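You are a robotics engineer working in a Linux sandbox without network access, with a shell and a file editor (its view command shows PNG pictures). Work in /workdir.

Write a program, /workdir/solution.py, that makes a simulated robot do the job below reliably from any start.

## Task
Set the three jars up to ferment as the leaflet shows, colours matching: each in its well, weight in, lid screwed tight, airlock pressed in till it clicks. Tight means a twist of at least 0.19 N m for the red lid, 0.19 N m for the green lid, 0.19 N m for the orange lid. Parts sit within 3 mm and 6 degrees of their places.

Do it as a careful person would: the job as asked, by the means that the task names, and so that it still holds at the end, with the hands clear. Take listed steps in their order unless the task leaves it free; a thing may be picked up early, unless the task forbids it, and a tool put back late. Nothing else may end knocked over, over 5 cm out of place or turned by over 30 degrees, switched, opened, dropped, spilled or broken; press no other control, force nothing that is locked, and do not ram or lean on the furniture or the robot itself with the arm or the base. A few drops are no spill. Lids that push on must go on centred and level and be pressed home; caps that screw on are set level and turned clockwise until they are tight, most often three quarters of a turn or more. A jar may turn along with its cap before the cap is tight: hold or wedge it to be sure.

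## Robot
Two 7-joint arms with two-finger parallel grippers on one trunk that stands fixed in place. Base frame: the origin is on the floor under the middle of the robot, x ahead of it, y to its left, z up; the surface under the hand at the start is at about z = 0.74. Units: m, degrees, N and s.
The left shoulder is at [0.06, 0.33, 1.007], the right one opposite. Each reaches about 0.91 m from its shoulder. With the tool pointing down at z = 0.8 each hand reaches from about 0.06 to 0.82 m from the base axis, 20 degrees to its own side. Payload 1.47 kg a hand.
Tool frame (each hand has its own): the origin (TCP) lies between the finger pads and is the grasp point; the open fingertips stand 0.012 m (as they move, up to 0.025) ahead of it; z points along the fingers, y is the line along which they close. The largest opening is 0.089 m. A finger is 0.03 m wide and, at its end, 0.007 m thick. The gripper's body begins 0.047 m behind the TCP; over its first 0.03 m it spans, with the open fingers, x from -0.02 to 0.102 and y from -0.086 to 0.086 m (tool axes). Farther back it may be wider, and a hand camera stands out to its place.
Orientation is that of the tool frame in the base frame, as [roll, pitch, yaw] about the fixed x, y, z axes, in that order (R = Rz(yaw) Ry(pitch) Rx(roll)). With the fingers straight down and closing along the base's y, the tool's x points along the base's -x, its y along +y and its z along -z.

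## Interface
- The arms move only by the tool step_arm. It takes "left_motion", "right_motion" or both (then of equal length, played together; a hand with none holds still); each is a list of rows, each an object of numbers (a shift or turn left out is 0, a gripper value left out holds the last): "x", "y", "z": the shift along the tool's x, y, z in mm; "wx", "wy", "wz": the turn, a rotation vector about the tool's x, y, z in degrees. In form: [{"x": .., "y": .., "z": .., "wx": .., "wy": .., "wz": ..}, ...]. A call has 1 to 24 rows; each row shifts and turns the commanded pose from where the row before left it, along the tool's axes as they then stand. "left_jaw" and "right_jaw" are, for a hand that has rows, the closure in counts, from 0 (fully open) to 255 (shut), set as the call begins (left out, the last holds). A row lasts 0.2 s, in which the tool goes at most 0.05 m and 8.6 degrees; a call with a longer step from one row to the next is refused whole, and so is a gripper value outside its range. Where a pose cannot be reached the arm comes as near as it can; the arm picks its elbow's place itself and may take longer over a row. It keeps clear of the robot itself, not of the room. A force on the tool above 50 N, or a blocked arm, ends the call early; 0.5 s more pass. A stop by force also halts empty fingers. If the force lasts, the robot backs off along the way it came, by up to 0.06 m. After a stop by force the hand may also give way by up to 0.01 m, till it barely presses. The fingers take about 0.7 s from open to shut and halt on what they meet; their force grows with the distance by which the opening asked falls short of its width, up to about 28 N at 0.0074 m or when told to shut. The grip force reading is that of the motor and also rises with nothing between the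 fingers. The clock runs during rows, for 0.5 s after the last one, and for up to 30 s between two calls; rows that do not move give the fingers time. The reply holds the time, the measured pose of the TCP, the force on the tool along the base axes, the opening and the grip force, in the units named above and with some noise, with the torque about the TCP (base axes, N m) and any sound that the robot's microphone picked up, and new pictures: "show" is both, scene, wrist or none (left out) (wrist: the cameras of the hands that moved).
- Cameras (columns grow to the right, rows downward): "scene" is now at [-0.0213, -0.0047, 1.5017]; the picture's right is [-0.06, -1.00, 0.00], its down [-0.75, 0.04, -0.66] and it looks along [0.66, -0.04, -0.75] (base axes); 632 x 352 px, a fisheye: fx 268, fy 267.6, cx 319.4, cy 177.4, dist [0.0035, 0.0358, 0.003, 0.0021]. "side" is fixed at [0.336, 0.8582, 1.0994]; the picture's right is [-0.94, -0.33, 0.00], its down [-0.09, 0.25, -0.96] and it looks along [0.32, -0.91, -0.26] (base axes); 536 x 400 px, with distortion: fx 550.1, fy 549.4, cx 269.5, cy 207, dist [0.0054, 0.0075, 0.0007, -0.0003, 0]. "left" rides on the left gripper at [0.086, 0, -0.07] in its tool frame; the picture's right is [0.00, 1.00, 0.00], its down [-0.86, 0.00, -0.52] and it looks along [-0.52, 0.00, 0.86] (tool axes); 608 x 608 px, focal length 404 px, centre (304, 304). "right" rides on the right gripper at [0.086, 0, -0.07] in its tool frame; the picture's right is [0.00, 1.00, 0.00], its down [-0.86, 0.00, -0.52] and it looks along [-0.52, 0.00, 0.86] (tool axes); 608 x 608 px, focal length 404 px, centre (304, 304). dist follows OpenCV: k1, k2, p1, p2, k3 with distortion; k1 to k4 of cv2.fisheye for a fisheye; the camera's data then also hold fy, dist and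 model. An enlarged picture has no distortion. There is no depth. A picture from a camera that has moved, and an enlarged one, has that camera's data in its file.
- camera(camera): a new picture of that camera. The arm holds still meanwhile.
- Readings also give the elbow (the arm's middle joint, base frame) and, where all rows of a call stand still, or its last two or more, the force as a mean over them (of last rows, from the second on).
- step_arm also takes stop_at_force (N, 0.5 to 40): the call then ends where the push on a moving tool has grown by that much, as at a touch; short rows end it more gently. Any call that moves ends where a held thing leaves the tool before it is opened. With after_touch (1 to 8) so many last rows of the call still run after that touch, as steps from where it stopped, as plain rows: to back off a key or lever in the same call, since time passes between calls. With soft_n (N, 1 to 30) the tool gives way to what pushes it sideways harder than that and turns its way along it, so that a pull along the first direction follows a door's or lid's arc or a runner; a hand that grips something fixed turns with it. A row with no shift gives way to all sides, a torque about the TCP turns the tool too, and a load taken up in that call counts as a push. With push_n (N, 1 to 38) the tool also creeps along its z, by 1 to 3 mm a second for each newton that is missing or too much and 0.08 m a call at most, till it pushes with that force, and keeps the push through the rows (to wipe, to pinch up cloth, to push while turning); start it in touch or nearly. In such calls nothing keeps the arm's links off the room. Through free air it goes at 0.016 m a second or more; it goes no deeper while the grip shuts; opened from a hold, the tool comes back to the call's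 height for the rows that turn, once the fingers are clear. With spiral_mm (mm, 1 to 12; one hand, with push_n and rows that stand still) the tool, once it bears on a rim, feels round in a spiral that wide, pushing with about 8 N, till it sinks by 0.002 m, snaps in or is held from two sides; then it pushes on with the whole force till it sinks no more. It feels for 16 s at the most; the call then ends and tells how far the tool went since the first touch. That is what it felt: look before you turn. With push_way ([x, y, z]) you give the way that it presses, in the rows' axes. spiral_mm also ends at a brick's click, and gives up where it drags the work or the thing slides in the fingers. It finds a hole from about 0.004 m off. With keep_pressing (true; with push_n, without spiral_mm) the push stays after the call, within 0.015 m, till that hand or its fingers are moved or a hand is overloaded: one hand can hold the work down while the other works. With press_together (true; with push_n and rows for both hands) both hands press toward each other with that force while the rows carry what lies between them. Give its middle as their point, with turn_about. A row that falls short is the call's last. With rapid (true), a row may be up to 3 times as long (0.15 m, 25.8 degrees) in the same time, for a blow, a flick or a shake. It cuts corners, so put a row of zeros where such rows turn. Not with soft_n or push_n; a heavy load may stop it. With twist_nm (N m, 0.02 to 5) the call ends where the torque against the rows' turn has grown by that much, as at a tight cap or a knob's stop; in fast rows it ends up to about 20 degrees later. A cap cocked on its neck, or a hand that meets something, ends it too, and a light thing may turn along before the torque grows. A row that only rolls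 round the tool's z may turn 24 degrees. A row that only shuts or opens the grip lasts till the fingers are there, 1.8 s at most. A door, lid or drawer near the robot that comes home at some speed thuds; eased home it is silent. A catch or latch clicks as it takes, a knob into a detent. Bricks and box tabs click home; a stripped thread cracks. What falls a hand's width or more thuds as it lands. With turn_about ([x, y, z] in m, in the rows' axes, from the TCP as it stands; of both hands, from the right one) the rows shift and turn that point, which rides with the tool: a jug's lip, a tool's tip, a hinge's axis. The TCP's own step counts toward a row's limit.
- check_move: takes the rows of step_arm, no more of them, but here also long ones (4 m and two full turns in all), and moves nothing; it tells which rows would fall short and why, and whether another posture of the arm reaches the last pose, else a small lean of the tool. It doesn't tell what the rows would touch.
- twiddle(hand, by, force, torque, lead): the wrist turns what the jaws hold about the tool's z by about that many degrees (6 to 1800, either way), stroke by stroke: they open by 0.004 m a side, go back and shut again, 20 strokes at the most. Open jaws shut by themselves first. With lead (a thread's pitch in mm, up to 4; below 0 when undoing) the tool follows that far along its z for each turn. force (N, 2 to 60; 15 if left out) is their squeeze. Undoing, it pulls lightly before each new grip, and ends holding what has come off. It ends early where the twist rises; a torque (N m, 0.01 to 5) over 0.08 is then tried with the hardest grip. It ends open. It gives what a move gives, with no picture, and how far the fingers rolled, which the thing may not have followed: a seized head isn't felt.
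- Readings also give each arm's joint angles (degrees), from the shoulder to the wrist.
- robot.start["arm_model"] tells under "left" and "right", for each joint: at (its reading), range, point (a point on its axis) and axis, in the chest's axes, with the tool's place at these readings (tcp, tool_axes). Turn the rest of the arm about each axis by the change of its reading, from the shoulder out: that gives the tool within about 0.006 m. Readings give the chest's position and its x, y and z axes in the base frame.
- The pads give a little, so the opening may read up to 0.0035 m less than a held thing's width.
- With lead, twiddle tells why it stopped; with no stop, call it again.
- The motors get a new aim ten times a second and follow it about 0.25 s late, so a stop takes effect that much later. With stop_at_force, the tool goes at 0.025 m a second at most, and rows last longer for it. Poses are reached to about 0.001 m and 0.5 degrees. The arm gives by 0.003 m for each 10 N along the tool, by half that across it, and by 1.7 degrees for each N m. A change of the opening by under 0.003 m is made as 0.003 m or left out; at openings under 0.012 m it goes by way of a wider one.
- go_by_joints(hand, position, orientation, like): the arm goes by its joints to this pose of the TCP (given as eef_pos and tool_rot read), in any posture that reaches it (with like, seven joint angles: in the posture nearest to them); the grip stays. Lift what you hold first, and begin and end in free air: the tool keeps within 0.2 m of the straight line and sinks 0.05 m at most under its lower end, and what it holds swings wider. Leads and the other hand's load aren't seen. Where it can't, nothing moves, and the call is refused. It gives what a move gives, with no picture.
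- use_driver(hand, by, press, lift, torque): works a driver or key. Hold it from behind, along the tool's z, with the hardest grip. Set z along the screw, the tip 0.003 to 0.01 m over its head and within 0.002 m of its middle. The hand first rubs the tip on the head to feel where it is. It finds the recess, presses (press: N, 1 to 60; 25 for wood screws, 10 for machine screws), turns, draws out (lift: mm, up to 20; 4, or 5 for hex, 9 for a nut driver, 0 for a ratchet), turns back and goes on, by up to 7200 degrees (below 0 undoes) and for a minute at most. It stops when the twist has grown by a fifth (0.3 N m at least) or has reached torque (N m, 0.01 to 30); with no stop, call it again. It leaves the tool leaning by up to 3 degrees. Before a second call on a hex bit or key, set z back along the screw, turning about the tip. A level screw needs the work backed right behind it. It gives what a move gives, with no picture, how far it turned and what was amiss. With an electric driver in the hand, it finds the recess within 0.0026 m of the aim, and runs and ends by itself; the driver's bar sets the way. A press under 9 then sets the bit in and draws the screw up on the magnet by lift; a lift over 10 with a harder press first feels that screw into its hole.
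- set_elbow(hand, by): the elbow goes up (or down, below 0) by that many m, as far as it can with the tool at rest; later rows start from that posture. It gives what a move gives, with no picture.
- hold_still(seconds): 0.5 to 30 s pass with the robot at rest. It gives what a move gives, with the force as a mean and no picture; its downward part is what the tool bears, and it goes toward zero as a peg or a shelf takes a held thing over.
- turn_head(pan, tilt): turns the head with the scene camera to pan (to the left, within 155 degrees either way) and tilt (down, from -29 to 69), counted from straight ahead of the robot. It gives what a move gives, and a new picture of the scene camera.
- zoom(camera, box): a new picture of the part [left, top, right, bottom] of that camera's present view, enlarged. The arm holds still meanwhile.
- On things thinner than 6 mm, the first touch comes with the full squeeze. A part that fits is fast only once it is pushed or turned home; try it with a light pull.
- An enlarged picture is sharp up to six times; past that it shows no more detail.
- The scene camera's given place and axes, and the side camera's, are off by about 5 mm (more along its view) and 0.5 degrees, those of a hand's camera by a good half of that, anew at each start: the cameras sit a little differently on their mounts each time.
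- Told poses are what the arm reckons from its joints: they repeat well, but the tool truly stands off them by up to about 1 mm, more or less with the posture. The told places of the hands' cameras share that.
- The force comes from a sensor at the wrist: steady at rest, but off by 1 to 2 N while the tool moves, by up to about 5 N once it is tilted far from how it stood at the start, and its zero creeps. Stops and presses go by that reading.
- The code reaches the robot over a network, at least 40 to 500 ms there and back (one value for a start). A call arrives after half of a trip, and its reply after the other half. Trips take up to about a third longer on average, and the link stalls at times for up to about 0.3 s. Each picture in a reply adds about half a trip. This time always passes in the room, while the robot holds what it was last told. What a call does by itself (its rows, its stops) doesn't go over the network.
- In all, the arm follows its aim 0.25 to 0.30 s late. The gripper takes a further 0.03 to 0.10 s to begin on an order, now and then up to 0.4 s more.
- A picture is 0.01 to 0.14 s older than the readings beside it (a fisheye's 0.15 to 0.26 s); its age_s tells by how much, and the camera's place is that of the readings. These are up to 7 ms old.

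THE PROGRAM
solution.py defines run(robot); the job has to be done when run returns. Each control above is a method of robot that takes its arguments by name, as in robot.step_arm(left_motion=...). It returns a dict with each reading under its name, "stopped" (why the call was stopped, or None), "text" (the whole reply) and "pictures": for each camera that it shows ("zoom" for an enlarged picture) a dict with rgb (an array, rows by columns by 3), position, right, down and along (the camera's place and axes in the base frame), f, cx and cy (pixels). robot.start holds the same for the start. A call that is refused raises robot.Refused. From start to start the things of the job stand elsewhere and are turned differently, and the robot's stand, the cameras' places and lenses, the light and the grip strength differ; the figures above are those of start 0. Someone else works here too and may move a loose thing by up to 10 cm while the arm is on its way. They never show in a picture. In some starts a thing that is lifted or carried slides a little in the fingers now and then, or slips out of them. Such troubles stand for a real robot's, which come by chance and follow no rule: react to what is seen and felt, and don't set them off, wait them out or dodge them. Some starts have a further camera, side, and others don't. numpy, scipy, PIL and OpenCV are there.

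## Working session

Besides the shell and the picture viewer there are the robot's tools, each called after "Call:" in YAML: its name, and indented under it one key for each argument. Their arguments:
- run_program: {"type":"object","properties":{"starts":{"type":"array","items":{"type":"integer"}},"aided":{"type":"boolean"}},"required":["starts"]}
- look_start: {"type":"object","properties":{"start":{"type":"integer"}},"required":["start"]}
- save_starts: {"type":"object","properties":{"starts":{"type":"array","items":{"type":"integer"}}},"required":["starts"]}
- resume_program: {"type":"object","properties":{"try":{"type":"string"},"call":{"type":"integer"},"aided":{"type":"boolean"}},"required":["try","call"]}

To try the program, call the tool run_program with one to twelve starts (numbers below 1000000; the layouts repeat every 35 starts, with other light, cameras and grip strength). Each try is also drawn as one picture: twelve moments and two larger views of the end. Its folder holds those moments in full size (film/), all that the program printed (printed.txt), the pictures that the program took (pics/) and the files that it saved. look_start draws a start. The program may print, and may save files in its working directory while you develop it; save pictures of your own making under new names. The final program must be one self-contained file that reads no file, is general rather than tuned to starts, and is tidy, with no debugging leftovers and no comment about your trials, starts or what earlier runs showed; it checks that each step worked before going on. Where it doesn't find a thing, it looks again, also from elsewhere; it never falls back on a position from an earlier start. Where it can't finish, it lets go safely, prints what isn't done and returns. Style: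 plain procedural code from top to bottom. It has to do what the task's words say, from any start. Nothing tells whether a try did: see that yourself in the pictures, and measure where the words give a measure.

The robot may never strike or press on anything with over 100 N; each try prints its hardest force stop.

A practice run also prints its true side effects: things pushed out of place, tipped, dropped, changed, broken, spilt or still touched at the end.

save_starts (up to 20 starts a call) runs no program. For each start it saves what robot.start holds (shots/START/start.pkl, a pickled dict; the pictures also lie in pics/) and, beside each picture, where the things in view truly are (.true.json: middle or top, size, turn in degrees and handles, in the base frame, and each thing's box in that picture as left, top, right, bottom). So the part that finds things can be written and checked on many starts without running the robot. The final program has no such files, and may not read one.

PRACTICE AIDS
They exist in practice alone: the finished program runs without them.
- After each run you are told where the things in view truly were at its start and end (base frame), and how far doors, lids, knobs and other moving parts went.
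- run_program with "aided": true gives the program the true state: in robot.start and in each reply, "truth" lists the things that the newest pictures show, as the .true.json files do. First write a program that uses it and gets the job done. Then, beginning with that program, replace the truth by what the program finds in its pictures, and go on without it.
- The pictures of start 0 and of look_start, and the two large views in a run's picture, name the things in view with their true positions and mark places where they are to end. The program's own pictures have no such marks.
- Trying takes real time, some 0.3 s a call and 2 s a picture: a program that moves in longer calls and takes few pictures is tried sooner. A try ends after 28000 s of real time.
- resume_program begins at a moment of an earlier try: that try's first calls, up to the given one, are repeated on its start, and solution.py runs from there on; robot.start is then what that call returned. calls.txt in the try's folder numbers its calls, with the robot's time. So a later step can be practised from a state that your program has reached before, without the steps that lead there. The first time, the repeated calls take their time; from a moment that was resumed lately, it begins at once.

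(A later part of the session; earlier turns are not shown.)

Call:
run_program:
  starts: [6000,6001,6002,6003,6004,6005,6006,6007,6008,6009,6010,6011]

```text
start 6000: the program ran to its end; ended at 1009 s after 552 calls; force stops 0; side effects: none; picture: runs/073_start6000/film.png
truly, at the start (base frame, m): jar board middle [0.721, -0.048, 0.754], turned -90.0 degrees; beet jar middle [0.846, 0.23, 0.794], turned -86.0 degrees; glass weight middle [0.503, 0.299, 0.751], turned -84.0 degrees; bean jar middle [0.695, 0.322, 0.794], turned -63.0 degrees; glass weight middle [0.481, 0.183, 0.751], turned -116.0 degrees; carrot jar middle [0.724, 0.187, 0.794], turned -117.0 degrees; glass weight middle [0.613, 0.057, 0.751], turned -108.0 degrees; red lid middle [0.457, -0.339, 0.75], turned -63.0 degrees; red airlock middle [0.741, -0.402, 0.793], turned -99.0 degrees; green lid middle [0.64, -0.374, 0.75], turned -62.0 degrees; green airlock middle [0.73, -0.471, 0.793], turned -99.0 degrees; orange lid middle [0.557, -0.268, 0.75], turned -99.0 degrees; orange airlock middle [0.752, -0.333, 0.793], turned -99.0 degrees
truly, at the end (base frame, m): jar board middle [0.721, -0.047, 0.754], turned -90.0 degrees; beet jar middle [0.722, 0.059, 0.802], turned -115.0 degrees; glass weight middle [0.722, 0.059, 0.829], turned -111.0 degrees; bean jar middle [0.722, -0.046, 0.802], turned -102.0 degrees; glass weight middle [0.721, -0.151, 0.829], turned -149.0 degrees; carrot jar middle [0.721, -0.151, 0.802], turned -157.0 degrees; glass weight middle [0.721, -0.044, 0.829], turned -139.0 degrees; red lid middle [0.722, 0.059, 0.854], turned -79.0 degrees; red airlock middle [0.722, 0.059, 0.89], turned -133.0 degrees; green lid middle [0.722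, -0.046, 0.854], turned -126.0 degrees; green airlock middle [0.722, -0.046, 0.89], turned -60.0 degrees; orange lid middle [0.721, -0.151, 0.854], turned -125.0 degrees; orange airlock middle [0.721, -0.151, 0.89], turned -84.0 degrees; airlock stand middle [0.741, -0.402, 0.754], turned -99.0 degrees
All three jars are set up.

start 6001: the program ran to its end; ended at 1244 s after 612 calls; force stops 0; side effects: none; picture: runs/073_start6001/film.png
truly, at the start (base frame, m): jar board middle [0.674, -0.042, 0.754], turned -88.0 degrees; beet jar middle [0.849, 0.224, 0.794], turned -111.0 degrees; glass weight middle [0.472, 0.246, 0.751], turned -58.0 degrees; bean jar middle [0.829, 0.336, 0.794], turned -79.0 degrees; glass weight middle [0.595, 0.276, 0.751], turned -109.0 degrees; carrot jar middle [0.728, 0.185, 0.794], turned -109.0 degrees; glass weight middle [0.528, 0.075, 0.751], turned -51.0 degrees; red lid middle [0.515, -0.373, 0.75], turned -80.0 degrees; red airlock middle [0.735, -0.364, 0.793], turned -75.0 degrees; green lid middle [0.514, -0.221, 0.75], turned -75.0 degrees; green airlock middle [0.752, -0.432, 0.793], turned -75.0 degrees; orange lid middle [0.618, -0.275, 0.75], turned -107.0 degrees; orange airlock middle [0.717, -0.296, 0.793], turned -75.0 degrees; airlock stand middle [0.735, -0.364, 0.754], turned -75.0 degrees
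truly, at the end (base frame, m): jar board middle [0.677, -0.041, 0.754], turned -88.0 degrees; beet jar middle [0.673, 0.064, 0.802], turned -124.0 degrees; glass weight middle [0.677, -0.04, 0.829], turned -85.0 degrees; bean jar middle [0.676, -0.04, 0.802], turned -101.0 degrees; glass weight middle [0.674, 0.065, 0.829], turned -137.0 degrees; carrot jar middle [0.682, -0.146, 0.802], turned -138.0 degrees; glass weight middle [0.683, -0.146, 0.829], turned -85.0 degrees; red lid middle [0.673, 0.064, 0.854], turned -95.0 degrees; red airlock middle [0.673, 0.064, 0.89], turned 2.0 degrees; green lid middle [0.676, -0.04, 0.854], turned -109.0 degrees; green airlock middle [0.676, -0.04, 0.89], turned -34.0 degrees; orange lid middle [0.682, -0.146, 0.854], turned -168.0 degrees; orange airlock middle [0.682, -0.146, 0.89], turned -59.0 degrees
All three jars are set up.

start 6002: the program ran to its end; ended at 1087 s after 527 calls; force stops 0; side effects: none; picture: runs/073_start6002/film.png
truly, at the start (base frame, m): jar board middle [0.727, -0.062, 0.754], turned -88.0 degrees; beet jar middle [0.709, 0.288, 0.794], turned -100.0 degrees; glass weight middle [0.475, 0.163, 0.751], turned -97.0 degrees; bean jar middle [0.769, 0.394, 0.794], turned -114.0 degrees; glass weight middle [0.613, 0.258, 0.751], turned -129.0 degrees; carrot jar middle [0.767, 0.166, 0.794], turned -84.0 degrees; glass weight middle [0.608, 0.151, 0.751], turned -123.0 degrees; red lid middle [0.487, -0.323, 0.75], turned -101.0 degrees; red airlock middle [0.732, -0.36, 0.793], turned -109.0 degrees; green lid middle [0.621, -0.377, 0.75], turned -75.0 degrees; green airlock middle [0.709, -0.426, 0.793], turned -109.0 degrees; orange lid middle [0.583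, -0.258, 0.75], turned -101.0 degrees; orange airlock middle [0.755, -0.294, 0.793], turned -109.0 degrees
truly, at the end (base frame, m): jar board middle [0.728, -0.061, 0.754], turned -88.0 degrees; beet jar middle [0.726, 0.044, 0.802], turned -125.0 degrees; glass weight middle [0.732, -0.164, 0.829], turned -125.0 degrees; bean jar middle [0.728, -0.06, 0.802], turned -139.0 degrees; glass weight middle [0.726, 0.044, 0.829], turned -154.0 degrees; carrot jar middle [0.732, -0.165, 0.802], turned -90.0 degrees; glass weight middle [0.727, -0.059, 0.829], turned -164.0 degrees; red lid middle [0.726, 0.044, 0.854], turned -111.0 degrees; red airlock middle [0.726, 0.044, 0.89], turned -120.0 degrees; green lid middle [0.728, -0.06, 0.854], turned -125.0 degrees; green airlock middle [0.728, -0.06, 0.89], turned -72.0 degrees; orange lid middle [0.732, -0.165, 0.854], turned -142.0 degrees; orange airlock middle [0.732, -0.165, 0.89], turned -125.0 degrees
The green jar: it is no longer there.
All three jars are set up.

start 6003: the program ran to its end; ended at 1196 s after 597 calls; force stops 0; side effects: none; picture: runs/073_start6003/film.png
truly, at the start (base frame, m): jar board middle [0.695, -0.047, 0.754], turned -87.0 degrees; beet jar middle [0.825, 0.282, 0.794], turned -43.0 degrees; glass weight middle [0.445, 0.209, 0.751], turned -103.0 degrees; bean jar middle [0.675, 0.307, 0.794], turned -111.0 degrees; glass weight middle [0.521, 0.255, 0.751], turned -101.0 degrees; carrot jar middle [0.651, 0.205, 0.794], turned -97.0 degrees; glass weight middle [0.582, 0.092, 0.751], turned -75.0 degrees; red lid middle [0.613, -0.483, 0.75], turned -70.0 degrees; red airlock middle [0.725, -0.381, 0.793], turned -100.0 degrees; green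 lid middle [0.52, -0.345, 0.75], turned -70.0 degrees; green airlock middle [0.713, -0.45, 0.793], turned -100.0 degrees; orange lid middle [0.481, -0.147, 0.75], turned -113.0 degrees; orange airlock middle [0.737, -0.312, 0.793], turned -100.0 degrees; airlock stand middle [0.725, -0.381, 0.754], turned -100.0 degrees
truly, at the end (base frame, m): jar board middle [0.697, -0.046, 0.754], turned -87.0 degrees; beet jar middle [0.692, 0.06, 0.802], turned -77.0 degrees; glass weight middle [0.703, -0.15, 0.829], turned -151.0 degrees; bean jar middle [0.697, -0.045, 0.802], turned -149.0 degrees; glass weight middle [0.692, 0.059, 0.829], turned -118.0 degrees; carrot jar middle [0.703, -0.15, 0.802], turned -170.0 degrees; glass weight middle [0.697, -0.045, 0.829], turned -88.0 degrees; red lid middle [0.692, 0.06, 0.854], turned -54.0 degrees; red airlock middle [0.692, 0.06, 0.89], turned -113.0 degrees; green lid middle [0.697, -0.045, 0.854], turned -91.0 degrees; green airlock middle [0.697, -0.045, 0.89], turned -60.0 degrees; orange lid middle [0.703, -0.15, 0.854], turned -166.0 degrees; orange airlock middle [0.703, -0.15, 0.89], turned -86.0 degrees; airlock stand middle [0.725, -0.381, 0.754], turned -100.0 degrees
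The red weight: it slipped out of the fingers.
The orange weight: it slipped out of the fingers.
The green lid: it slipped out of the fingers.
All three jars are set up.

start 6004: the program ran to its end; ended at 1052 s after 563 calls; force stops 0; side effects: none; picture: runs/073_start6004/film.png
truly, at the start (base frame, m): jar board middle [0.71, -0.043, 0.754], turned -95.0 degrees; beet jar middle [0.801, 0.32, 0.794], turned -90.0 degrees; glass weight middle [0.524, 0.315, 0.751], turned -59.0 degrees; bean jar middle [0.631, 0.394, 0.794], turned -85.0 degrees; glass weight middle [0.463, 0.105, 0.751], turned -112.0 degrees; carrot jar middle [0.705, 0.197, 0.794], turned -92.0 degrees; glass weight middle [0.474, 0.024, 0.751], turned -60.0 degrees; red lid middle [0.598, -0.427, 0.75], turned -111.0 degrees; red airlock middle [0.714, -0.36, 0.793], turned -97.0 degrees; green lid middle [0.528, -0.24, 0.75], turned -121.0 degrees; green airlock middle [0.706, -0.43, 0.793], turned -97.0 degrees; orange lid middle [0.617, -0.267, 0.75], turned -90.0 degrees; orange airlock middle [0.722, -0.291, 0.793], turned -97.0 degrees; airlock stand middle [0.714, -0.36, 0.754], turned -97.0 degrees
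truly, at the end (base frame, m): jar board middle [0.712, -0.042, 0.754], turned -95.0 degrees; beet jar middle [0.721, 0.064, 0.802], turned -121.0 degrees; glass weight middle [0.721, 0.064, 0.829], turned -92.0 degrees; bean jar middle [0.713, -0.041, 0.802], turned -151.0 degrees; glass weight middle [0.713, -0.042, 0.829], turned -137.0 degrees; carrot jar middle [0.703, -0.145, 0.802], turned -123.0 degrees; glass weight middle [0.703, -0.145, 0.829], turned -98.0 degrees; red lid middle [0.721, 0.064, 0.854], turned -132.0 degrees; red airlock middle [0.721, 0.064, 0.89], turned -126.0 degrees; green lid middle [0.713, -0.041, 0.854], turned -155.0 degrees; green airlock middle [0.713, -0.041, 0.89], turned -58.0 degrees; orange lid middle [0.703, -0.145, 0.854], turned -150.0 degrees; orange airlock middle [0.703, -0.145, 0.89], turned -82.0 degrees
The green jar: the fingers did not close on it.
All three jars are set up.

start 6005: the program ran to its end; ended at 1139 s after 633 calls; force stops 0; side effects: none; picture: runs/073_start6005/film.png
truly, at the start (base frame, m): jar board middle [0.695, -0.044, 0.754], turned -90.0 degrees; beet jar middle [0.841, 0.244, 0.794], turned -74.0 degrees; glass weight middle [0.514, 0.3, 0.751], turned -57.0 degrees; bean jar middle [0.668, 0.325, 0.794], turned -101.0 degrees; glass weight middle [0.631, 0.24, 0.751], turned -110.0 degrees; carrot jar middle [0.847, 0.13, 0.794], turned -81.0 degrees; glass weight middle [0.501, 0.046, 0.751], turned -66.0 degrees; red lid middle [0.468, -0.347, 0.75], turned -79.0 degrees; red airlock middle [0.767, -0.358, 0.793], turned -91.0 degrees; green lid middle [0.624, -0.393, 0.75], turned -60.0 degrees; green airlock middle [0.766, -0.428, 0.793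], turned -91.0 degrees; orange lid middle [0.585, -0.152, 0.75], turned -111.0 degrees; orange airlock middle [0.769, -0.288, 0.793], turned -91.0 degrees
truly, at the end (base frame, m): jar board middle [0.698, -0.044, 0.754], turned -90.0 degrees; beet jar middle [0.699, 0.062, 0.802], turned -105.0 degrees; glass weight middle [0.699, -0.044, 0.829], turned -102.0 degrees; bean jar middle [0.699, -0.043, 0.802], turned -138.0 degrees; glass weight middle [0.699, 0.061, 0.829], turned -128.0 degrees; carrot jar middle [0.698, -0.148, 0.802], turned -154.0 degrees; glass weight middle [0.699, -0.148, 0.829], turned -102.0 degrees; red lid middle [0.699, 0.062, 0.854], turned -97.0 degrees; red airlock middle [0.699, 0.062, 0.89], turned 0.0 degrees; green lid middle [0.699, -0.043, 0.854], turned -70.0 degrees; green airlock middle [0.699, -0.043, 0.89], turned -52.0 degrees; orange lid middle [0.698, -0.148, 0.854], turned 56.0 degrees; orange airlock middle [0.698, -0.148, 0.89], turned -76.0 degrees
All three jars are set up.

start 6006: the program ran to its end; ended at 989 s after 543 calls; force stops 0; side effects: none; picture: runs/073_start6006/film.png
truly, at the start (base frame, m): jar board middle [0.675, -0.04, 0.754], turned -92.0 degrees; beet jar middle [0.857, 0.284, 0.794], turned -50.0 degrees; glass weight middle [0.499, 0.301, 0.751], turned -63.0 degrees; bean jar middle [0.68, 0.343, 0.794], turned -81.0 degrees; glass weight middle [0.479, 0.215, 0.751], turned -71.0 degrees; carrot jar middle [0.858, 0.118, 0.794], turned -76.0 degrees; glass weight middle [0.5, 0.024, 0.751], turned -65.0 degrees; red lid middle [0.472, -0.395, 0.75], turned -124.0 degrees; red airlock middle [0.737, -0.34, 0.793], turned -99.0 degrees; green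 lid middle [0.474, -0.267, 0.75], turned -75.0 degrees; green airlock middle [0.726, -0.409, 0.793], turned -99.0 degrees; orange lid middle [0.635, -0.291, 0.75], turned -88.0 degrees; orange airlock middle [0.747, -0.27, 0.793], turned -99.0 degrees
truly, at the end (base frame, m): jar board middle [0.677, -0.038, 0.754], turned -92.0 degrees; beet jar middle [0.682, 0.067, 0.802], turned -79.0 degrees; glass weight middle [0.682, 0.068, 0.829], turned -93.0 degrees; bean jar middle [0.678, -0.038, 0.802], turned -119.0 degrees; glass weight middle [0.677, -0.039, 0.829], turned -98.0 degrees; carrot jar middle [0.673, -0.142, 0.802], turned -100.0 degrees; glass weight middle [0.673, -0.143, 0.829], turned -95.0 degrees; red lid middle [0.682, 0.067, 0.854], turned -121.0 degrees; red airlock middle [0.682, 0.067, 0.89], turned -128.0 degrees; green lid middle [0.678, -0.038, 0.854], turned -111.0 degrees; green airlock middle [0.678, -0.038, 0.89], turned -74.0 degrees; orange lid middle [0.673, -0.142, 0.854], turned -51.0 degrees; orange airlock middle [0.673, -0.142, 0.89], turned -82.0 degrees
All three jars are set up.

start 6007: the program ran to its end; ended at 1143 s after 562 calls; force stops 0; side effects: none; picture: runs/073_start6007/film.png
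truly, at the start (base frame, m): jar board middle [0.702, -0.063, 0.754], turned -91.0 degrees; beet jar middle [0.85, 0.29, 0.794], turned -80.0 degrees; glass weight middle [0.658, 0.282, 0.751], turned -73.0 degrees; bean jar middle [0.679, 0.375, 0.794], turned -75.0 degrees; glass weight middle [0.575, 0.274, 0.751], turned -56.0 degrees; carrot jar middle [0.836, 0.187, 0.794], turned -109.0 degrees; glass weight middle [0.583, 0.047, 0.751], turned -128.0 degrees; red lid middle [0.444, -0.402, 0.75], turned -70.0 degrees; red airlock middle [0.736, -0.354, 0.793], turned -107.0 degrees; green lid middle [0.523, -0.285, 0.75], turned -67.0 degrees; green airlock middle [0.716, -0.421, 0.793], turned -107.0 degrees; orange lid middle [0.546, -0.139, 0.75], turned -124.0 degrees; orange airlock middle [0.757, -0.287, 0.793], turned -107.0 degrees
truly, at the end (base frame, m): jar board middle [0.704, -0.062, 0.754], turned -91.0 degrees; beet jar middle [0.705, 0.044, 0.802], turned -111.0 degrees; glass weight middle [0.705, 0.044, 0.829], turned -104.0 degrees; bean jar middle [0.705, -0.061, 0.802], turned -114.0 degrees; glass weight middle [0.705, -0.061, 0.829], turned -104.0 degrees; carrot jar middle [0.704, -0.168, 0.802], turned 177.0 degrees; glass weight middle [0.704, -0.168, 0.829], turned -164.0 degrees; red lid middle [0.705, 0.044, 0.854], turned -103.0 degrees; red airlock middle [0.705, 0.044, 0.89], turned -122.0 degrees; green lid middle [0.705, -0.061, 0.854], turned -90.0 degrees; green airlock middle [0.705, -0.061, 0.89], turned -70.0 degrees; orange lid middle [0.704, -0.168, 0.854], turned -175.0 degrees; orange airlock middle [0.704, -0.168, 0.89], turned -64.0 degrees
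The red lid: it is no longer there.
All three jars are set up.

start 6008: the program ran to its end; ended at 1057 s after 564 calls; force stops 0; side effects: none; picture: runs/073_start6008/film.png
truly, at the start (base frame, m): jar board middle [0.711, -0.046, 0.754], turned -90.0 degrees; beet jar middle [0.87, 0.169, 0.794], turned -42.0 degrees; glass weight middle [0.602, 0.341, 0.751], turned -105.0 degrees; bean jar middle [0.725, 0.422, 0.794], turned -80.0 degrees; glass weight middle [0.498, 0.126, 0.751], turned -99.0 degrees; carrot jar middle [0.663, 0.208, 0.794], turned -127.0 degrees; glass weight middle [0.56, 0.033, 0.751], turned -73.0 degrees; red lid middle [0.483, -0.341, 0.75], turned -101.0 degrees; red airlock middle [0.745, -0.387, 0.793], turned -93.0 degrees; green lid middle [0.646, -0.366, 0.75], turned -89.0 degrees; green airlock middle [0.741, -0.456, 0.793], turned -93.0 degrees; orange lid middle [0.601, -0.217, 0.75], turned -64.0 degrees; orange airlock middle [0.749, -0.317, 0.793], turned -93.0 degrees
truly, at the end (base frame, m): jar board middle [0.713, -0.045, 0.754], turned -90.0 degrees; beet jar middle [0.713, 0.061, 0.802], turned -56.0 degrees; glass weight middle [0.713, 0.06, 0.829], turned -133.0 degrees; bean jar middle [0.714, -0.044, 0.802], turned -132.0 degrees; glass weight middle [0.714, -0.044, 0.829], turned -128.0 degrees; carrot jar middle [0.715, -0.15, 0.802], turned -156.0 degrees; glass weight middle [0.714, -0.151, 0.829], turned -100.0 degrees; red lid middle [0.713, 0.061, 0.854], turned -119.0 degrees; red airlock middle [0.713, 0.061, 0.89], turned -3.0 degrees; green lid middle [0.714, -0.044, 0.854], turned -141.0 degrees; green airlock middle [0.714, -0.044, 0.89], turned -55.0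 degrees; orange lid middle [0.715, -0.15, 0.854], turned -81.0 degrees; orange airlock middle [0.715, -0.15, 0.89], turned -78.0 degrees
The orange weight: it slipped out of the fingers.
All three jars are set up.

start 6009: the program ran to its end; ended at 1322 s after 663 calls; force stops 0; side effects: none; picture: runs/073_start6009/film.png
truly, at the start (base frame, m): jar board middle [0.685, -0.05, 0.754], turned -90.0 degrees; beet jar middle [0.821, 0.291, 0.794], turned -70.0 degrees; glass weight middle [0.539, 0.292, 0.751], turned -99.0 degrees; bean jar middle [0.689, 0.302, 0.794], turned -97.0 degrees; glass weight middle [0.544, 0.224, 0.751], turned -117.0 degrees; carrot jar middle [0.83, 0.137, 0.794], turned -118.0 degrees; glass weight middle [0.663, 0.187, 0.751], turned -93.0 degrees; red lid middle [0.55, -0.455, 0.75], turned -78.0 degrees; red airlock middle [0.724, -0.338, 0.793], turned -100.0 degrees; green lid middle [0.492, -0.296, 0.75], turned -58.0 degrees; green airlock middle [0.712, -0.407, 0.793], turned -100.0 degrees; orange lid middle [0.602, -0.265, 0.75], turned -80.0 degrees; orange airlock middle [0.737, -0.269, 0.793], turned -100.0 degrees
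truly, at the end (base frame, m): jar board middle [0.687, -0.049, 0.754], turned -90.0 degrees; beet jar middle [0.688, 0.057, 0.802], turned -102.0 degrees; glass weight middle [0.689, -0.048, 0.829], turned -153.0 degrees; bean jar middle [0.688, -0.048, 0.802], turned -138.0 degrees; glass weight middle [0.688, -0.153, 0.829], turned -173.0 degrees; carrot jar middle [0.688, -0.153, 0.802], turned -149.0 degrees; glass weight middle [0.689, 0.056, 0.829], turned -94.0 degrees; red lid middle [0.688, 0.057, 0.854], turned -77.0 degrees; red airlock middle [0.688, 0.057, 0.89], turned -114.0 degrees; green lid middle [0.688, -0.048, 0.854], turned -82.0 degrees; green airlock middle [0.688, -0.048, 0.89], turned -77.0 degrees; orange lid middle [0.688, -0.153, 0.854], turned -127.0 degrees; orange airlock middle [0.688, -0.153, 0.89], turned -54.0 degrees
The orange weight: it slipped out of the fingers.
All three jars are set up.

start 6010: the program ran to its end; ended at 1136 s after 582 calls; force stops 0; side effects: none; picture: runs/073_start6010/film.png
truly, at the start (base frame, m): jar board middle [0.701, -0.047, 0.754], turned -91.0 degrees; beet jar middle [0.88, 0.267, 0.794], turned -75.0 degrees; glass weight middle [0.627, 0.3, 0.751], turned -82.0 degrees; bean jar middle [0.641, 0.402, 0.794], turned -86.0 degrees; glass weight middle [0.454, 0.178, 0.751], turned -87.0 degrees; carrot jar middle [0.675, 0.206, 0.794], turned -127.0 degrees; glass weight middle [0.579, 0.044, 0.751], turned -53.0 degrees; red lid middle [0.464, -0.384, 0.75], turned -101.0 degrees; red airlock middle [0.77, -0.343, 0.793], turned -100.0 degrees; green lid middle [0.559, -0.366, 0.75], turned -71.0 degrees; green airlock middle [0.758, -0.412, 0.793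], turned -100.0 degrees; orange lid middle [0.592, -0.144, 0.75], turned -114.0 degrees; orange airlock middle [0.781, -0.274, 0.793], turned -100.0 degrees
truly, at the end (base frame, m): jar board middle [0.703, -0.046, 0.754], turned -91.0 degrees; beet jar middle [0.706, 0.06, 0.802], turned -110.0 degrees; glass weight middle [0.705, 0.059, 0.829], turned -116.0 degrees; bean jar middle [0.704, -0.046, 0.802], turned -124.0 degrees; glass weight middle [0.704, -0.046, 0.829], turned -117.0 degrees; carrot jar middle [0.7, -0.15, 0.802], turned -158.0 degrees; glass weight middle [0.7, -0.151, 0.829], turned -92.0 degrees; red lid middle [0.706, 0.06, 0.854], turned -106.0 degrees; red airlock middle [0.706, 0.06, 0.89], turned -128.0 degrees; green lid middle [0.704, -0.046, 0.854], turned -93.0 degrees; green airlock middle [0.704, -0.046, 0.89], turned -78.0 degrees; orange lid middle [0.7, -0.15, 0.854], turned 48.0 degrees; orange airlock middle [0.7, -0.15, 0.89], turned -84.0 degrees
The orange airlock: its lid is not seen in its place.
The orange airlock: its lid is not seen in its place.
All three jars are set up.

start 6011: the program ran to its end; ended at 1605 s after 899 calls; force stops 0; side effects: none; picture: runs/073_start6011/film.png
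truly, at the start (base frame, m): jar board middle [0.703, -0.063, 0.754], turned -89.0 degrees; beet jar middle [0.67, 0.287, 0.794], turned -107.0 degrees; glass weight middle [0.478, 0.238, 0.751], turned -57.0 degrees; bean jar middle [0.604, 0.392, 0.794], turned -54.0 degrees; glass weight middle [0.493, 0.166, 0.751], turned -87.0 degrees; carrot jar middle [0.726, 0.185, 0.794], turned -93.0 degrees; glass weight middle [0.593, 0.14, 0.751], turned -52.0 degrees; red lid middle [0.64, -0.47, 0.75], turned -77.0 degrees; red airlock middle [0.74, -0.378, 0.793], turned -86.0 degrees; green lid middle [0.522, -0.35, 0.75], turned -128.0 degrees; green airlock middle [0.745, -0.448, 0.793], turned -86.0 degrees; orange lid middle [0.488, -0.161, 0.75], turned -92.0 degrees; orange airlock middle [0.735, -0.308, 0.793], turned -86.0 degrees; airlock stand middle [0.74, -0.378, 0.754], turned -86.0 degrees; leaflet middle [0.954, -0.357, 0.873], turned -105.0 degrees
truly, at the end (base frame, m): jar board middle [0.705, -0.061, 0.754], turned -89.0 degrees; beet jar middle [0.704, 0.044, 0.802], turned -138.0 degrees; glass weight middle [0.708, -0.062, 0.829], turned -102.0 degrees; bean jar middle [0.706, -0.061, 0.802], turned -89.0 degrees; glass weight middle [0.707, -0.165, 0.829], turned 60.0 degrees; carrot jar middle [0.707, -0.166, 0.802], turned -103.0 degrees; glass weight middle [0.703, 0.044, 0.829], turned -79.0 degrees; red lid middle [0.704, 0.044, 0.854], turned -63.0 degrees; red airlock middle [0.704, 0.044, 0.89], turned 4.0 degrees; green lid middle [0.706, -0.061, 0.854], turned -151.0 degrees; green airlock middle [0.706, -0.061, 0.89], turned -49.0 degrees; orange lid middle [0.707, -0.166, 0.854], turned -133.0 degrees; orange airlock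 middle [0.707, -0.166, 0.89], turned -72.0 degrees
The green weight: it slipped out of the fingers.
The orange weight: it slipped out of the fingers.
The orange weight: it does not go into its place.
The orange weight: the fingers did not close on it.
The orange weight: the fingers did not close on it.
The orange weight: it is nowhere to be seen.
The orange weight: the fingers did not close on it.
The orange weight: the fingers did not close on it.
The orange weight: it is nowhere to be seen.
All three jars are set up.
```

```bash
cd /workdir; ls runs/073_start6011 | head; cat dev/t51.py | head -40; cd dev; python3 t51.py 073; ls -la ends_073.png
```

```text
calls.txt
film
film.png
pics
printed.txt
solution.py
import sys,glob,numpy as np
from PIL import Image,ImageDraw
runs=sorted(glob.glob(f'/workdir/runs/{sys.argv[1]}_start*'))
tiles=[]
for d in runs:
    im=Image.open(sorted(glob.glob(d+'/film/*.png'))[-1]).convert('RGB'); w,h=im.size
    t=im.crop((int(.40*w),int(.18*h),int(.76*w),int(.62*h))).resize((400,274),Image.LANCZOS)
    ImageDraw.Draw(t).text((4,4),d.split('_')[-1],fill='yellow'); tiles.append(t)
M=Image.new('RGB',(1600,274*((len(tiles)+3)//4)))
for k,t in enumerate(tiles): M.paste(t,(400*(k%4),274*(k//4)))
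M.save('/workdir/dev/ends_'+sys.argv[1]+'.png')
-rw-r--r-- 1 agent agent 1023596 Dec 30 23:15 ends_073.png
```

View /workdir/dev/ends_073.png

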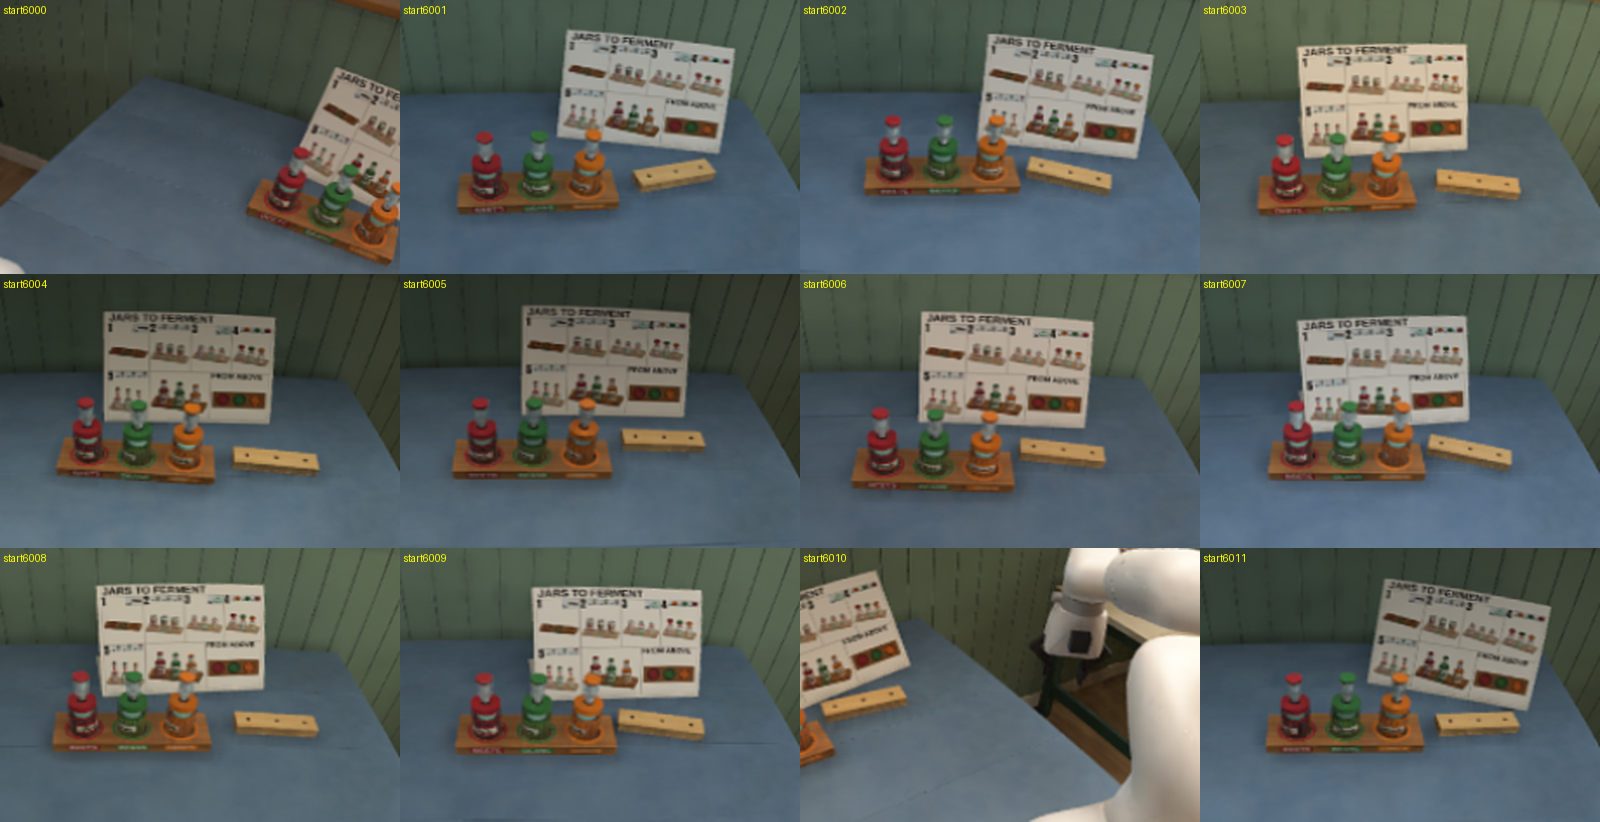

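View /workdir/runs/073_start6011/film.png

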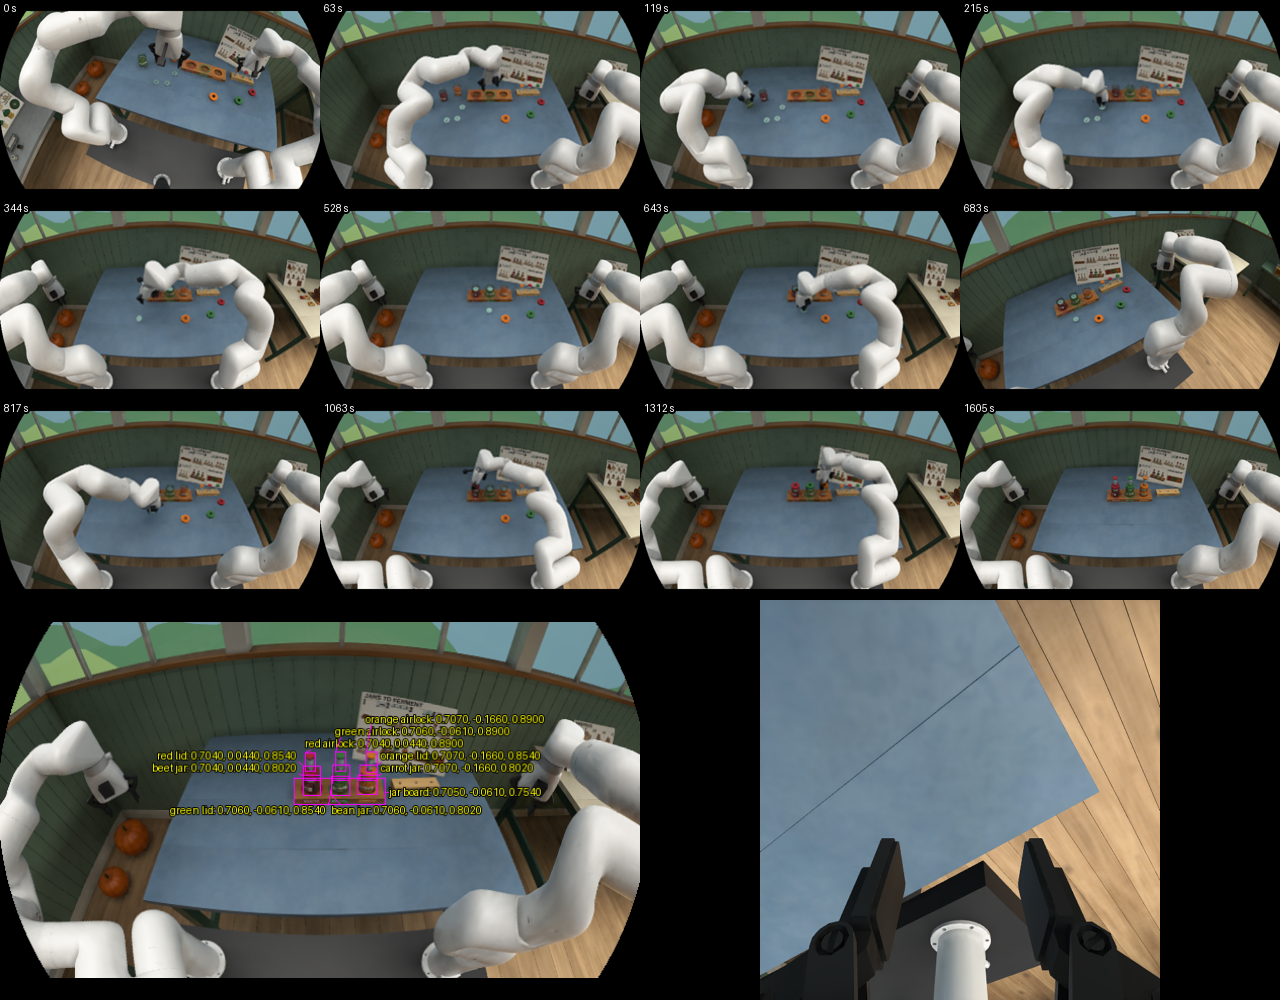

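```bash
cd /workdir; cat dev/p3_finding.py
```

```text
# --------------------------------------------------------------------------------------- finding

HEAD_TILES = ([145, 110, 335, 255], [305, 110, 495, 255])
# The support from which a fit is believed: of a thing that is partly hidden, and of one in plain view.
LIKELY, SURE = 0.4, 0.6
# The scores from which a sighting counts, standing and fallen: many an edge looks somewhat like a part on its side.
PLAIN, FAINT = (0.45, 0.57), (0.3, 0.3)


def new_thing(kind, colour):
    return {"kind": kind, "colour": colour, "foot": np.zeros(3), "axis": UP, "lost": True, "placed": False,
            "sought": False, "missed": [], "tried": [], "fumbles": 0, "drags": 0, "shifts": 0}


def known(but=None):
    return [thing for thing in state["things"].values() if not thing["lost"] and thing is not but]


def well_of(thing):
    return state["wells"][thing["colour"]]["foot"]


def ceiling():
    """The height at which the TCP of an empty hand passes over everything."""
    return max([state["top"]] + [hull(thing)[:, 2].max() for thing in known(state["held"])]) + 0.042


def parking(hand):
    return np.array([0.42, 0.60 * SIDE[hand], 1.0])


def fly(hand, tcp, heading, lean, **options):
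    """Takes an empty hand over everything to a place, drawing it in on the way where its reach requires that."""
    aim, height = state[hand], ceiling()
    start = np.array([*aim["position"][:2], max(aim["position"][2], height), aim["heading"], aim["lean"]])
    end = np.array([*tcp[:2], max(tcp[2], height), heading, lean])
    via = (start + end) / 2
    if max(stretches(hand, start, end)) > 0.640:
        for _ in range(5):
            via[:3] -= 0.04 * way(bearing(hand, via))
            if max(stretches(hand, start, via, end)) <= 0.640:
                break
        travel(hand, via[:3], via[3], via[4], height, **options)
    travel(hand, tcp, heading, lean, height, **options)


def awkward(hand):
    """Whether the shoulder, the elbow or the wrist has come to bend the other way, so that the arm reaches less."""
    joints = reading(hand, "joint angles")
    return abs(joints[0]) > 90 or joints[3] < 20 or abs(joints[4]) > 135 or joints[5] < -25


def within_span(hand, place, z, most):
    """The point at this height over a place, moved to where the hand can stand well from the shoulder."""
    return at(SHOULDER[hand], z) + np.clip(apart(SHOULDER[hand], place), 0.32, most) * way(bearing(hand, place))


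def unlock(hand):
    """Frees an arm that is at the end of a joint: it goes into its plain posture, high over where its hand is."""
    place = within_span(hand, place_of(hand), 1.05, 0.6)
    swing_to(hand, place, bearing(hand, place), 0.0)


def park(hand):
    """Takes the hand out of the way, and the arm back into its plain posture."""
    place = parking(hand)
    if np.linalg.norm(place_of(hand) - place) > 0.02:
        try:
            fly(hand, place, bearing(hand, place), 0.0, step=0.045)
        except Trouble:
            unlock(hand)
            fly(hand, place, bearing(hand, place), 0.0, step=0.045)
    if awkward(hand):
        swing_to(hand, place, bearing(hand, place), 0.0)


def unfold():
    """Takes both arms from where they start into their plain posture, out of the head camera's way."""
    for hand in ("right", "left"):
        swing_to(hand, parking(hand), bearing(hand, parking(hand)), 0.0)


def go_over(hand, tcp, heading, lean, **options):
    """Makes this hand the working one, with the other out of the way, and takes it to a place."""
    park(OTHER[hand])
    state["hand"] = hand
    if awkward(hand):
        park(hand)
    fly(hand, tcp, heading, lean, **options)


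def photograph(hand):
    return remounted(develop(call("camera", camera=hand)["pictures"][hand], hand), state["mount"][hand])


def look_at(hand, place, aside=0.0):
    """A picture of a place and of a good 0.1 m around it."""
    tcp = within_span(hand, place, ceiling(), 0.78) + aside * way(bearing(hand, place) + 90)
    go_over(hand, tcp, bearing(hand, tcp), max(15.0, least_lean(hand, tcp)), gap=FULL_GAP)
    return photograph(hand)


def overlook(hand, place):
    """A picture from straight above a place."""
    camera, heading = at(place, ceiling() + 0.088), bearing(hand, place)
    lean = max(12.0, least_lean(hand, camera - attitude(heading, 12.0) @ CAMERA))
    go_over(hand, camera - attitude(heading, lean) @ CAMERA, heading, lean)
    return photograph(hand)


def outlooks():
    """Sets of pictures that cover the table, each from other places: from the head, then from the hands."""
    for pan in (0, 30, -30):
        for hand in SIDE:
            park(hand)
        call("turn_head", pan=pan, tilt=48)
        tiles = [develop(call("zoom", camera="scene", box=box)["pictures"]["zoom"], "scene") for box in HEAD_TILES]
        yield [dict(tile, position=tile["position"] + state["head shift"]) for tile in tiles]
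    for hand, x in itertools.product(SIDE, (0.78, 0.5)):
        yield [look_at(hand, (x, y * SIDE[hand])) for y in (0.5, 0.3, 0.1)]


def credit(pose):
    """A sighting's score, less where it was sought in vain before, and for a jar on the board, whose wood is alike."""
    misses = sum(apart(middle(pose), place) < 0.04 for place in pose["missed"])
    on_board = any(apart(middle(pose), well["foot"]) < 0.08 for well in state["wells"].values())
    return pose["score"] * 0.6 ** misses * (0.7 if on_board and pose["kind"] == "jar" else 1.0)


def notice(pictures, thing, least, within=math.inf):
    """Takes the best sighting, within so many m of where the thing was, for its pose. Tells whether there is one."""
    found = [pose for picture in pictures for pose in sightings(picture, thing, known(thing))
             if credit(pose) > least[0 if upright(pose) else 1] and apart(middle(pose), middle(thing)) < within]
    if found:
        thing.update(max(found, key=credit), lost=False)
    return bool(found)


def leaflet_discs(picture):
    """Upright cylinders that hold the leaflet, which leans back from its lower edge."""
    mask = covered(picture, papers(picture), 0.0)
    edge = [seen_at(picture, np.array([column, np.flatnonzero(mask[:, column])[-1]]), TABLE)
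            for column in np.flatnonzero(mask.any(0))[::20]]
    return [(max(x, 0.78) + back, y, 0.02, TABLE + 1.4 * back)
            for x, y, _ in edge if x > 0.7 for back in (0.025, 0.07, 0.11, 0.15)]


def survey():
    """Finds the wells, then the parts, the plainest kinds first so that they are not taken for others."""
    wells = state["wells"].values()
    for number, pictures in enumerate(outlooks()):
        if number == 0:
            state["fixtures"] = [disc for picture in pictures for disc in leaflet_discs(picture)]
        for thing in [*wells, *state["things"].values()]:
            if thing["lost"]:
                notice(pictures, thing, FAINT if thing["kind"] == "well" else PLAIN)
        if not any(thing["lost"] for thing in [*wells, *state["things"].values()]):
            break
    if any(well["lost"] for well in wells):
        raise Trouble("the wells are nowhere to be seen")
    # The weights are all alike: each is given to the jar on its side.
    weights = [state["things"]["weight", colour] for colour in COLOURS]
    weights.sort(key=lambda weight: apart(weight["foot"], SHOULDER["right"]))
    for weight, colour in zip(weights, COLOURS[::-1]):
        state["things"]["weight", colour] = dict(weight, colour=colour)


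def calibrate(hand):
    """Works out from several views of the wells' rings where they are and how the hand's camera sits on its mount."""
    wells = [state["wells"][colour] for colour in COLOURS]
    centre = at(wells[1]["foot"], 0.97) + [-0.075, 0.03 * SIDE[hand], 0.0]
    # The table's colour is taken anew here, in the light that falls on the work.
    state["table"].pop(hand, None)
    seen = []
    for aside, turn, lean in ((0.12, 0, 15), (0, -120, 0), (0, 0, 6), (0, 120, 0)):
        heading = bearing(hand, centre) + turn
        tcp = drawn_in(hand, centre + [0.0, aside * SIDE[hand], 0.0], heading, lean, 0.625)
        go_over(hand, tcp, heading, lean, turn=8.4)
        picture = photograph(hand)
        found = [refind(picture, well, 0.035) for well in wells]
        seen += [(picture, k, project(picture, ring["foot"])) for k, ring in enumerate(found) if ring["support"] > SURE]
    if len(seen) < 6:
        raise Trouble("the wells are not seen well enough")

    def centres(guess):
        return [at(guess[6:], TABLE + BOARD_TOP) + k * WELL_PITCH * way(guess[8]) for k in (-1, 0, 1)]

    def misses(guess):
        return np.concatenate([project(remounted(picture, guess[:6]), centres(guess)[k]) - pixel
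                               for picture, k, pixel in seen])

    x, y, _ = wells[2]["foot"] - wells[0]["foot"]
    first = [0, 0, 0, 0, 0, 0, *wells[1]["foot"][:2], math.degrees(math.atan2(y, x))]
    scales = [0.001] * 3 + [0.005] * 3 + [0.001, 0.001, 1]
    solved = least_squares(misses, first, x_scale=scales, loss="soft_l1", f_scale=0.5).x
    state["mount"][hand] = solved[:6]
    shift = centres(solved)[1] - wells[1]["foot"]
    state["head shift"] = state["head shift"] + shift
    state["fixtures"] = [(x + shift[0], y + shift[1], radius, top) for x, y, radius, top in state["fixtures"]]
    for thing in known():
        thing["foot"] = thing["foot"] + shift
    for well, place in zip(wells, centres(solved)):
        well["foot"] = place


def keep_track(picture, but=None):
    """Brings the places of the other loose things up to date, as far as the picture shows them."""
    for thing in known(but):
        if not thing["placed"] and in_view(picture, project(picture, middle(thing)), 40):
            pose = search([picture], [thing], grid(0.02, 0.001))
            if pose["score"] > 0.45:
                thing.update(pose)
            else:
                notice([picture], thing, PLAIN, 0.13)
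    for thing in state["things"].values():
        if thing["lost"] and thing is not but:
            notice([picture], thing, PLAIN)


def standing_airlocks():
    return [thing["foot"] for thing in known() if thing["kind"] == "airlock" and upright(thing)]


def find_stand():
    """Looks at the airlocks from above, where the leaflet is not behind them, and notes their stand as a fixture."""
    if standing_airlocks():
        keep_track(look_at("right", np.mean(standing_airlocks(), 0)))
    for first, second in itertools.combinations(standing_airlocks(), 2):
        state["fixtures"] += [(x, y, 0.034, TABLE + BOARD_TOP) for x, y, _ in np.linspace(first, second, 4)]


def perched(picture, thing):
    """Tells whether a weight or a lid has come to lie on top of a jar, and notes just where."""
    for jar in known(thing):
        if jar["kind"] == "jar" and jar["placed"] and thing["kind"] in ("weight", "lid"):
            pose = refind(picture, dict(thing, foot=at(jar["foot"], RIM), axis=UP), 0.03)
            if pose["score"] > 0.55 and pose["support"] > SURE and abs(pose["foot"][2] - RIM) < 0.01:
                thing.update(pose)
                return True
    return False


def locate(hand, thing):
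    """Looks at the thing from near by, and from two more sides unless it plainly stands. Tells if it is there."""
    picture, before = look_at(hand, middle(thing)), thing["axis"]
    if perched(picture, thing):
        return True
    if notice([picture], thing, FAINT, 0.16):
        keep_track(picture, thing)
        pose = fit([picture], thing)
        plain = pose["support"] > (LIKELY if thing["kind"] == "jar" else SURE)
        if plain and upright(thing) and abs(pose["foot"][2] - thing["foot"][2]) < 0.008:
            thing.update(levelled(picture, pose, thing["foot"][2]))
            return True
        pose = study([look_at(hand, middle(thing), aside) for aside in (0.05, -0.05)], thing)
        if thing["kind"] == "lid" and abs(before[2]) < 0.3 and pose["axis"] @ before < -0.7:
            # On its edge a lid looks much the same both ways round, so it is taken to face as it did.
            pose = posed(pose, middle(pose), -pose["axis"])
        # A poor likeness will do only once the whole table has been searched for a better one.
        if max(pose["score"], pose["support"]) > (0.35 if thing["sought"] else 0.55):
            thing.update(pose)
            return True
    thing["missed"].append(middle(thing))
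    thing["lost"] = True
    return False


def find(thing):
    """Looks for the thing where it was last, and then all over the table."""
    if not thing["lost"] and locate(taker(thing), thing):
        return
    for pictures in outlooks():
        for _ in range(2):
            if notice(pictures, thing, FAINT) and locate(taker(thing), thing):
                return
    thing.update(sought=True, missed=[])
    raise Trouble("it is nowhere to be seen")
```

```bash
cd /workdir; ls runs/073_start6010/pics | grep png | tail -22 | tr '\n' ' '; echo; tail -75 runs/073_start6010/calls.txt | cut -c1-150; ls runs/073_start6011/pics | grep png | tr '\n' ' '
```

```text
460_right.png 462_right.png 465_right.png 470_right.png 474_right.png 498_right.png 522_right.png 524_right.png 526_right.png 529_right.png 534_right.png 539_right.png 568_right.png 592_right.png 594_right.png 598_right.png 600_right.png 603_right.png 608_right.png 612_right.png 631_right.png 635_right.png 
508 1024.2 s step_arm
509 1025.4 s step_arm
510 1026.6 s step_arm
511 1028.7 s step_arm
512 1030.2 s step_arm
513 1031.7 s step_arm
514 1034.1 s step_arm
515 1036.2 s step_arm
516 1036.4 s camera
517 1038.7 s step_arm
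518 1042.4 s step_arm
519 1043.6 s hold_still
520 1044.8 s step_arm
521 1046.0 s step_arm
522 1047.2 s step_arm
523 1048.4 s step_arm
524 1049.6 s step_arm
525 1050.7 s step_arm
526 1051.9 s step_arm
527 1053.1 s step_arm
528 1054.2 s step_arm
529 1055.4 s step_arm
530 1056.6 s step_arm
531 1057.8 s step_arm
532 1059.0 s step_arm
533 1060.2 s step_arm
534 1062.3 s step_arm
535 1063.7 s step_arm
536 1065.1 s step_arm
537 1066.4 s step_arm
538 1068.6 s step_arm
539 1068.8 s camera
540 1070.6 s step_arm
541 1070.8 s camera
542 1073.4 s step_arm
543 1074.4 s step_arm
544 1075.4 s step_arm
545 1075.6 s camera
546 1078.5 s step_arm
547 1078.7 s camera
548 1081.2 s step_arm
549 1087.0 s step_arm
550 1087.2 s camera
551 1088.3 s step_arm
552 1091.1 s step_arm
553 1092.9 s step_arm
554 1096.3 s step_arm
555 1096.5 s camera
556 1099.5 s step_arm
557 1100.8 s step_arm
558 1102.8 s step_arm
559 1103.0 s camera
560 1104.6 s step_arm
561 1108.3 s step_arm
562 1109.5 s hold_still
563 1110.8 s step_arm
564 1112.1 s step_arm
565 1113.2 s step_arm
566 1114.4 s step_arm
567 1115.6 s step_arm
568 1116.8 s step_arm
569 1118.0 s step_arm
570 1119.2 s step_arm
571 1120.5 s step_arm
572 1122.1 s step_arm
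573 1123.5 s step_arm
574 1125.5 s step_arm
575 1127.1 s step_arm
576 1128.5 s step_arm
577 1128.8 s camera
578 1130.3 s step_arm
579 1131.3 s step_arm
580 1132.3 s step_arm
581 1132.5 s camera
582 1135.6 s step_arm
000_left.png 000_right.png 000_scene.png 000_side.png 004_scene.png 005_zoom.png 006_zoom.png 009_right.png 011_right.png 014_right.png 016_right.png 019_right.png 023_left.png 025_left.png 028_left.png 030_left.png 034_left.png 037_left.png 040_left.png 046_left.png 050_left.png 063_left.png 066_left.png 068_left.png 072_left.png 078_left.png 083_left.png 103_left.png 105_left.png 107_left.png 111_left.png 117_left.png 121_left.png 133_left.png 137_left.png 140_left.png 143_left.png 149_left.png 153_left.png 162_left.png 166_right.png 168_right.png 171_right.png 177_right.png 184_right.png 186_right.png 189_right.png 195_right.png 199_right.png 208_right.png 210_right.png 212_right.png 216_right.png 221_right.png 227_right.png 230_right.png 232_right.png 234_right.png 237_right.png 243_right.png 247_right.png 251_right.png 266_right.png 289_right.png 299_right.png 301_right.png 303_right.png 305_right.png 308_right.png 315_right.png 318_right.png 320_right.png 322_right.png 325_right.png 332_right.png 334_right.png 337_scene.png 338_zoom.png 339_zoom.png 340_scene.png 341_zoom.png 342_zoom.png 343_scene.png 344_zoom.png 345_zoom.png 347_left.png 349_left.png 351_left.png 353_left.png 355_left.png 357_left.png 360_right.png 362_right.png 365_right.png 367_right.png 369_right.png 371_right.png 375_right.png 377_scene.png 378_zoom.png 379_zoom.png 381_right.png 383_right.png 385_right.png 403_right.png 405_right.png 407_right.png 410_right.png 418_right.png 420_right.png 422_right.png 424_right.png 427_right.png 434_right.png 436_right.png 439_scene.png 440_zoom.png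 441_zoom.png 442_scene.png 443_zoom.png 444_zoom.png 445_scene.png 446_zoom.png 447_zoom.png 449_left.png 451_left.png 453_left.png 455_left.png 457_left.png 459_left.png 462_right.png 464_right.png 466_right.png 468_right.png 471_right.png 473_right.png 477_right.png 479_scene.png 480_zoom.png 481_zoom.png 483_right.png 485_right.png 487_right.png 505_right.png 507_right.png 509_right.png 513_left.png 518_left.png 528_right.png 530_right.png 532_right.png 536_left.png 542_left.png 550_left.png 554_right.png 560_right.png 564_right.png 571_right.png 582_right.png 586_right.png 588_right.png 591_right.png 596_right.png 601_right.png 651_right.png 653_right.png 655_right.png 658_right.png 663_right.png 668_right.png 672_right.png 725_right.png 727_right.png 729_right.png 733_right.png 738_right.png 742_right.png 746_right.png 801_right.png 805_right.png 807_right.png 810_right.png 815_right.png 820_right.png 842_right.png 867_right.png 869_right.png 871_right.png 874_right.png 879_right.png 884_right.png 914_right.png 916_right.png 918_right.png 921_right.png 926_right.png 930_right.png 958_right.png 
```

```bash
cd /workdir; python3 - <<'E'
from PIL import Image,ImageDraw
def mont(d,names,out,cols=4,size=380):
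    M=Image.new('RGB',(cols*size,size*((len(names)+cols-1)//cols)))
    for k,n in enumerate(names):
        im=Image.open(f'{d}/pics/{n}.png').convert('RGB').resize((size,size),Image.LANCZOS)
        ImageDraw.Draw(im).text((4,4),n,fill='yellow'); M.paste(im,(size*(k%cols),size*(k//cols)))
    M.save(out)
mont('runs/073_start6010',['592_right','594_right','598_right','600_right'],'dev/m1.png')
mont('runs/073_start6011',[f'{n}_right' for n in (247,251,299,301,303,305,308,318,320,322,325,332)],'dev/m2.png')
E
```

```text
(no output)
```

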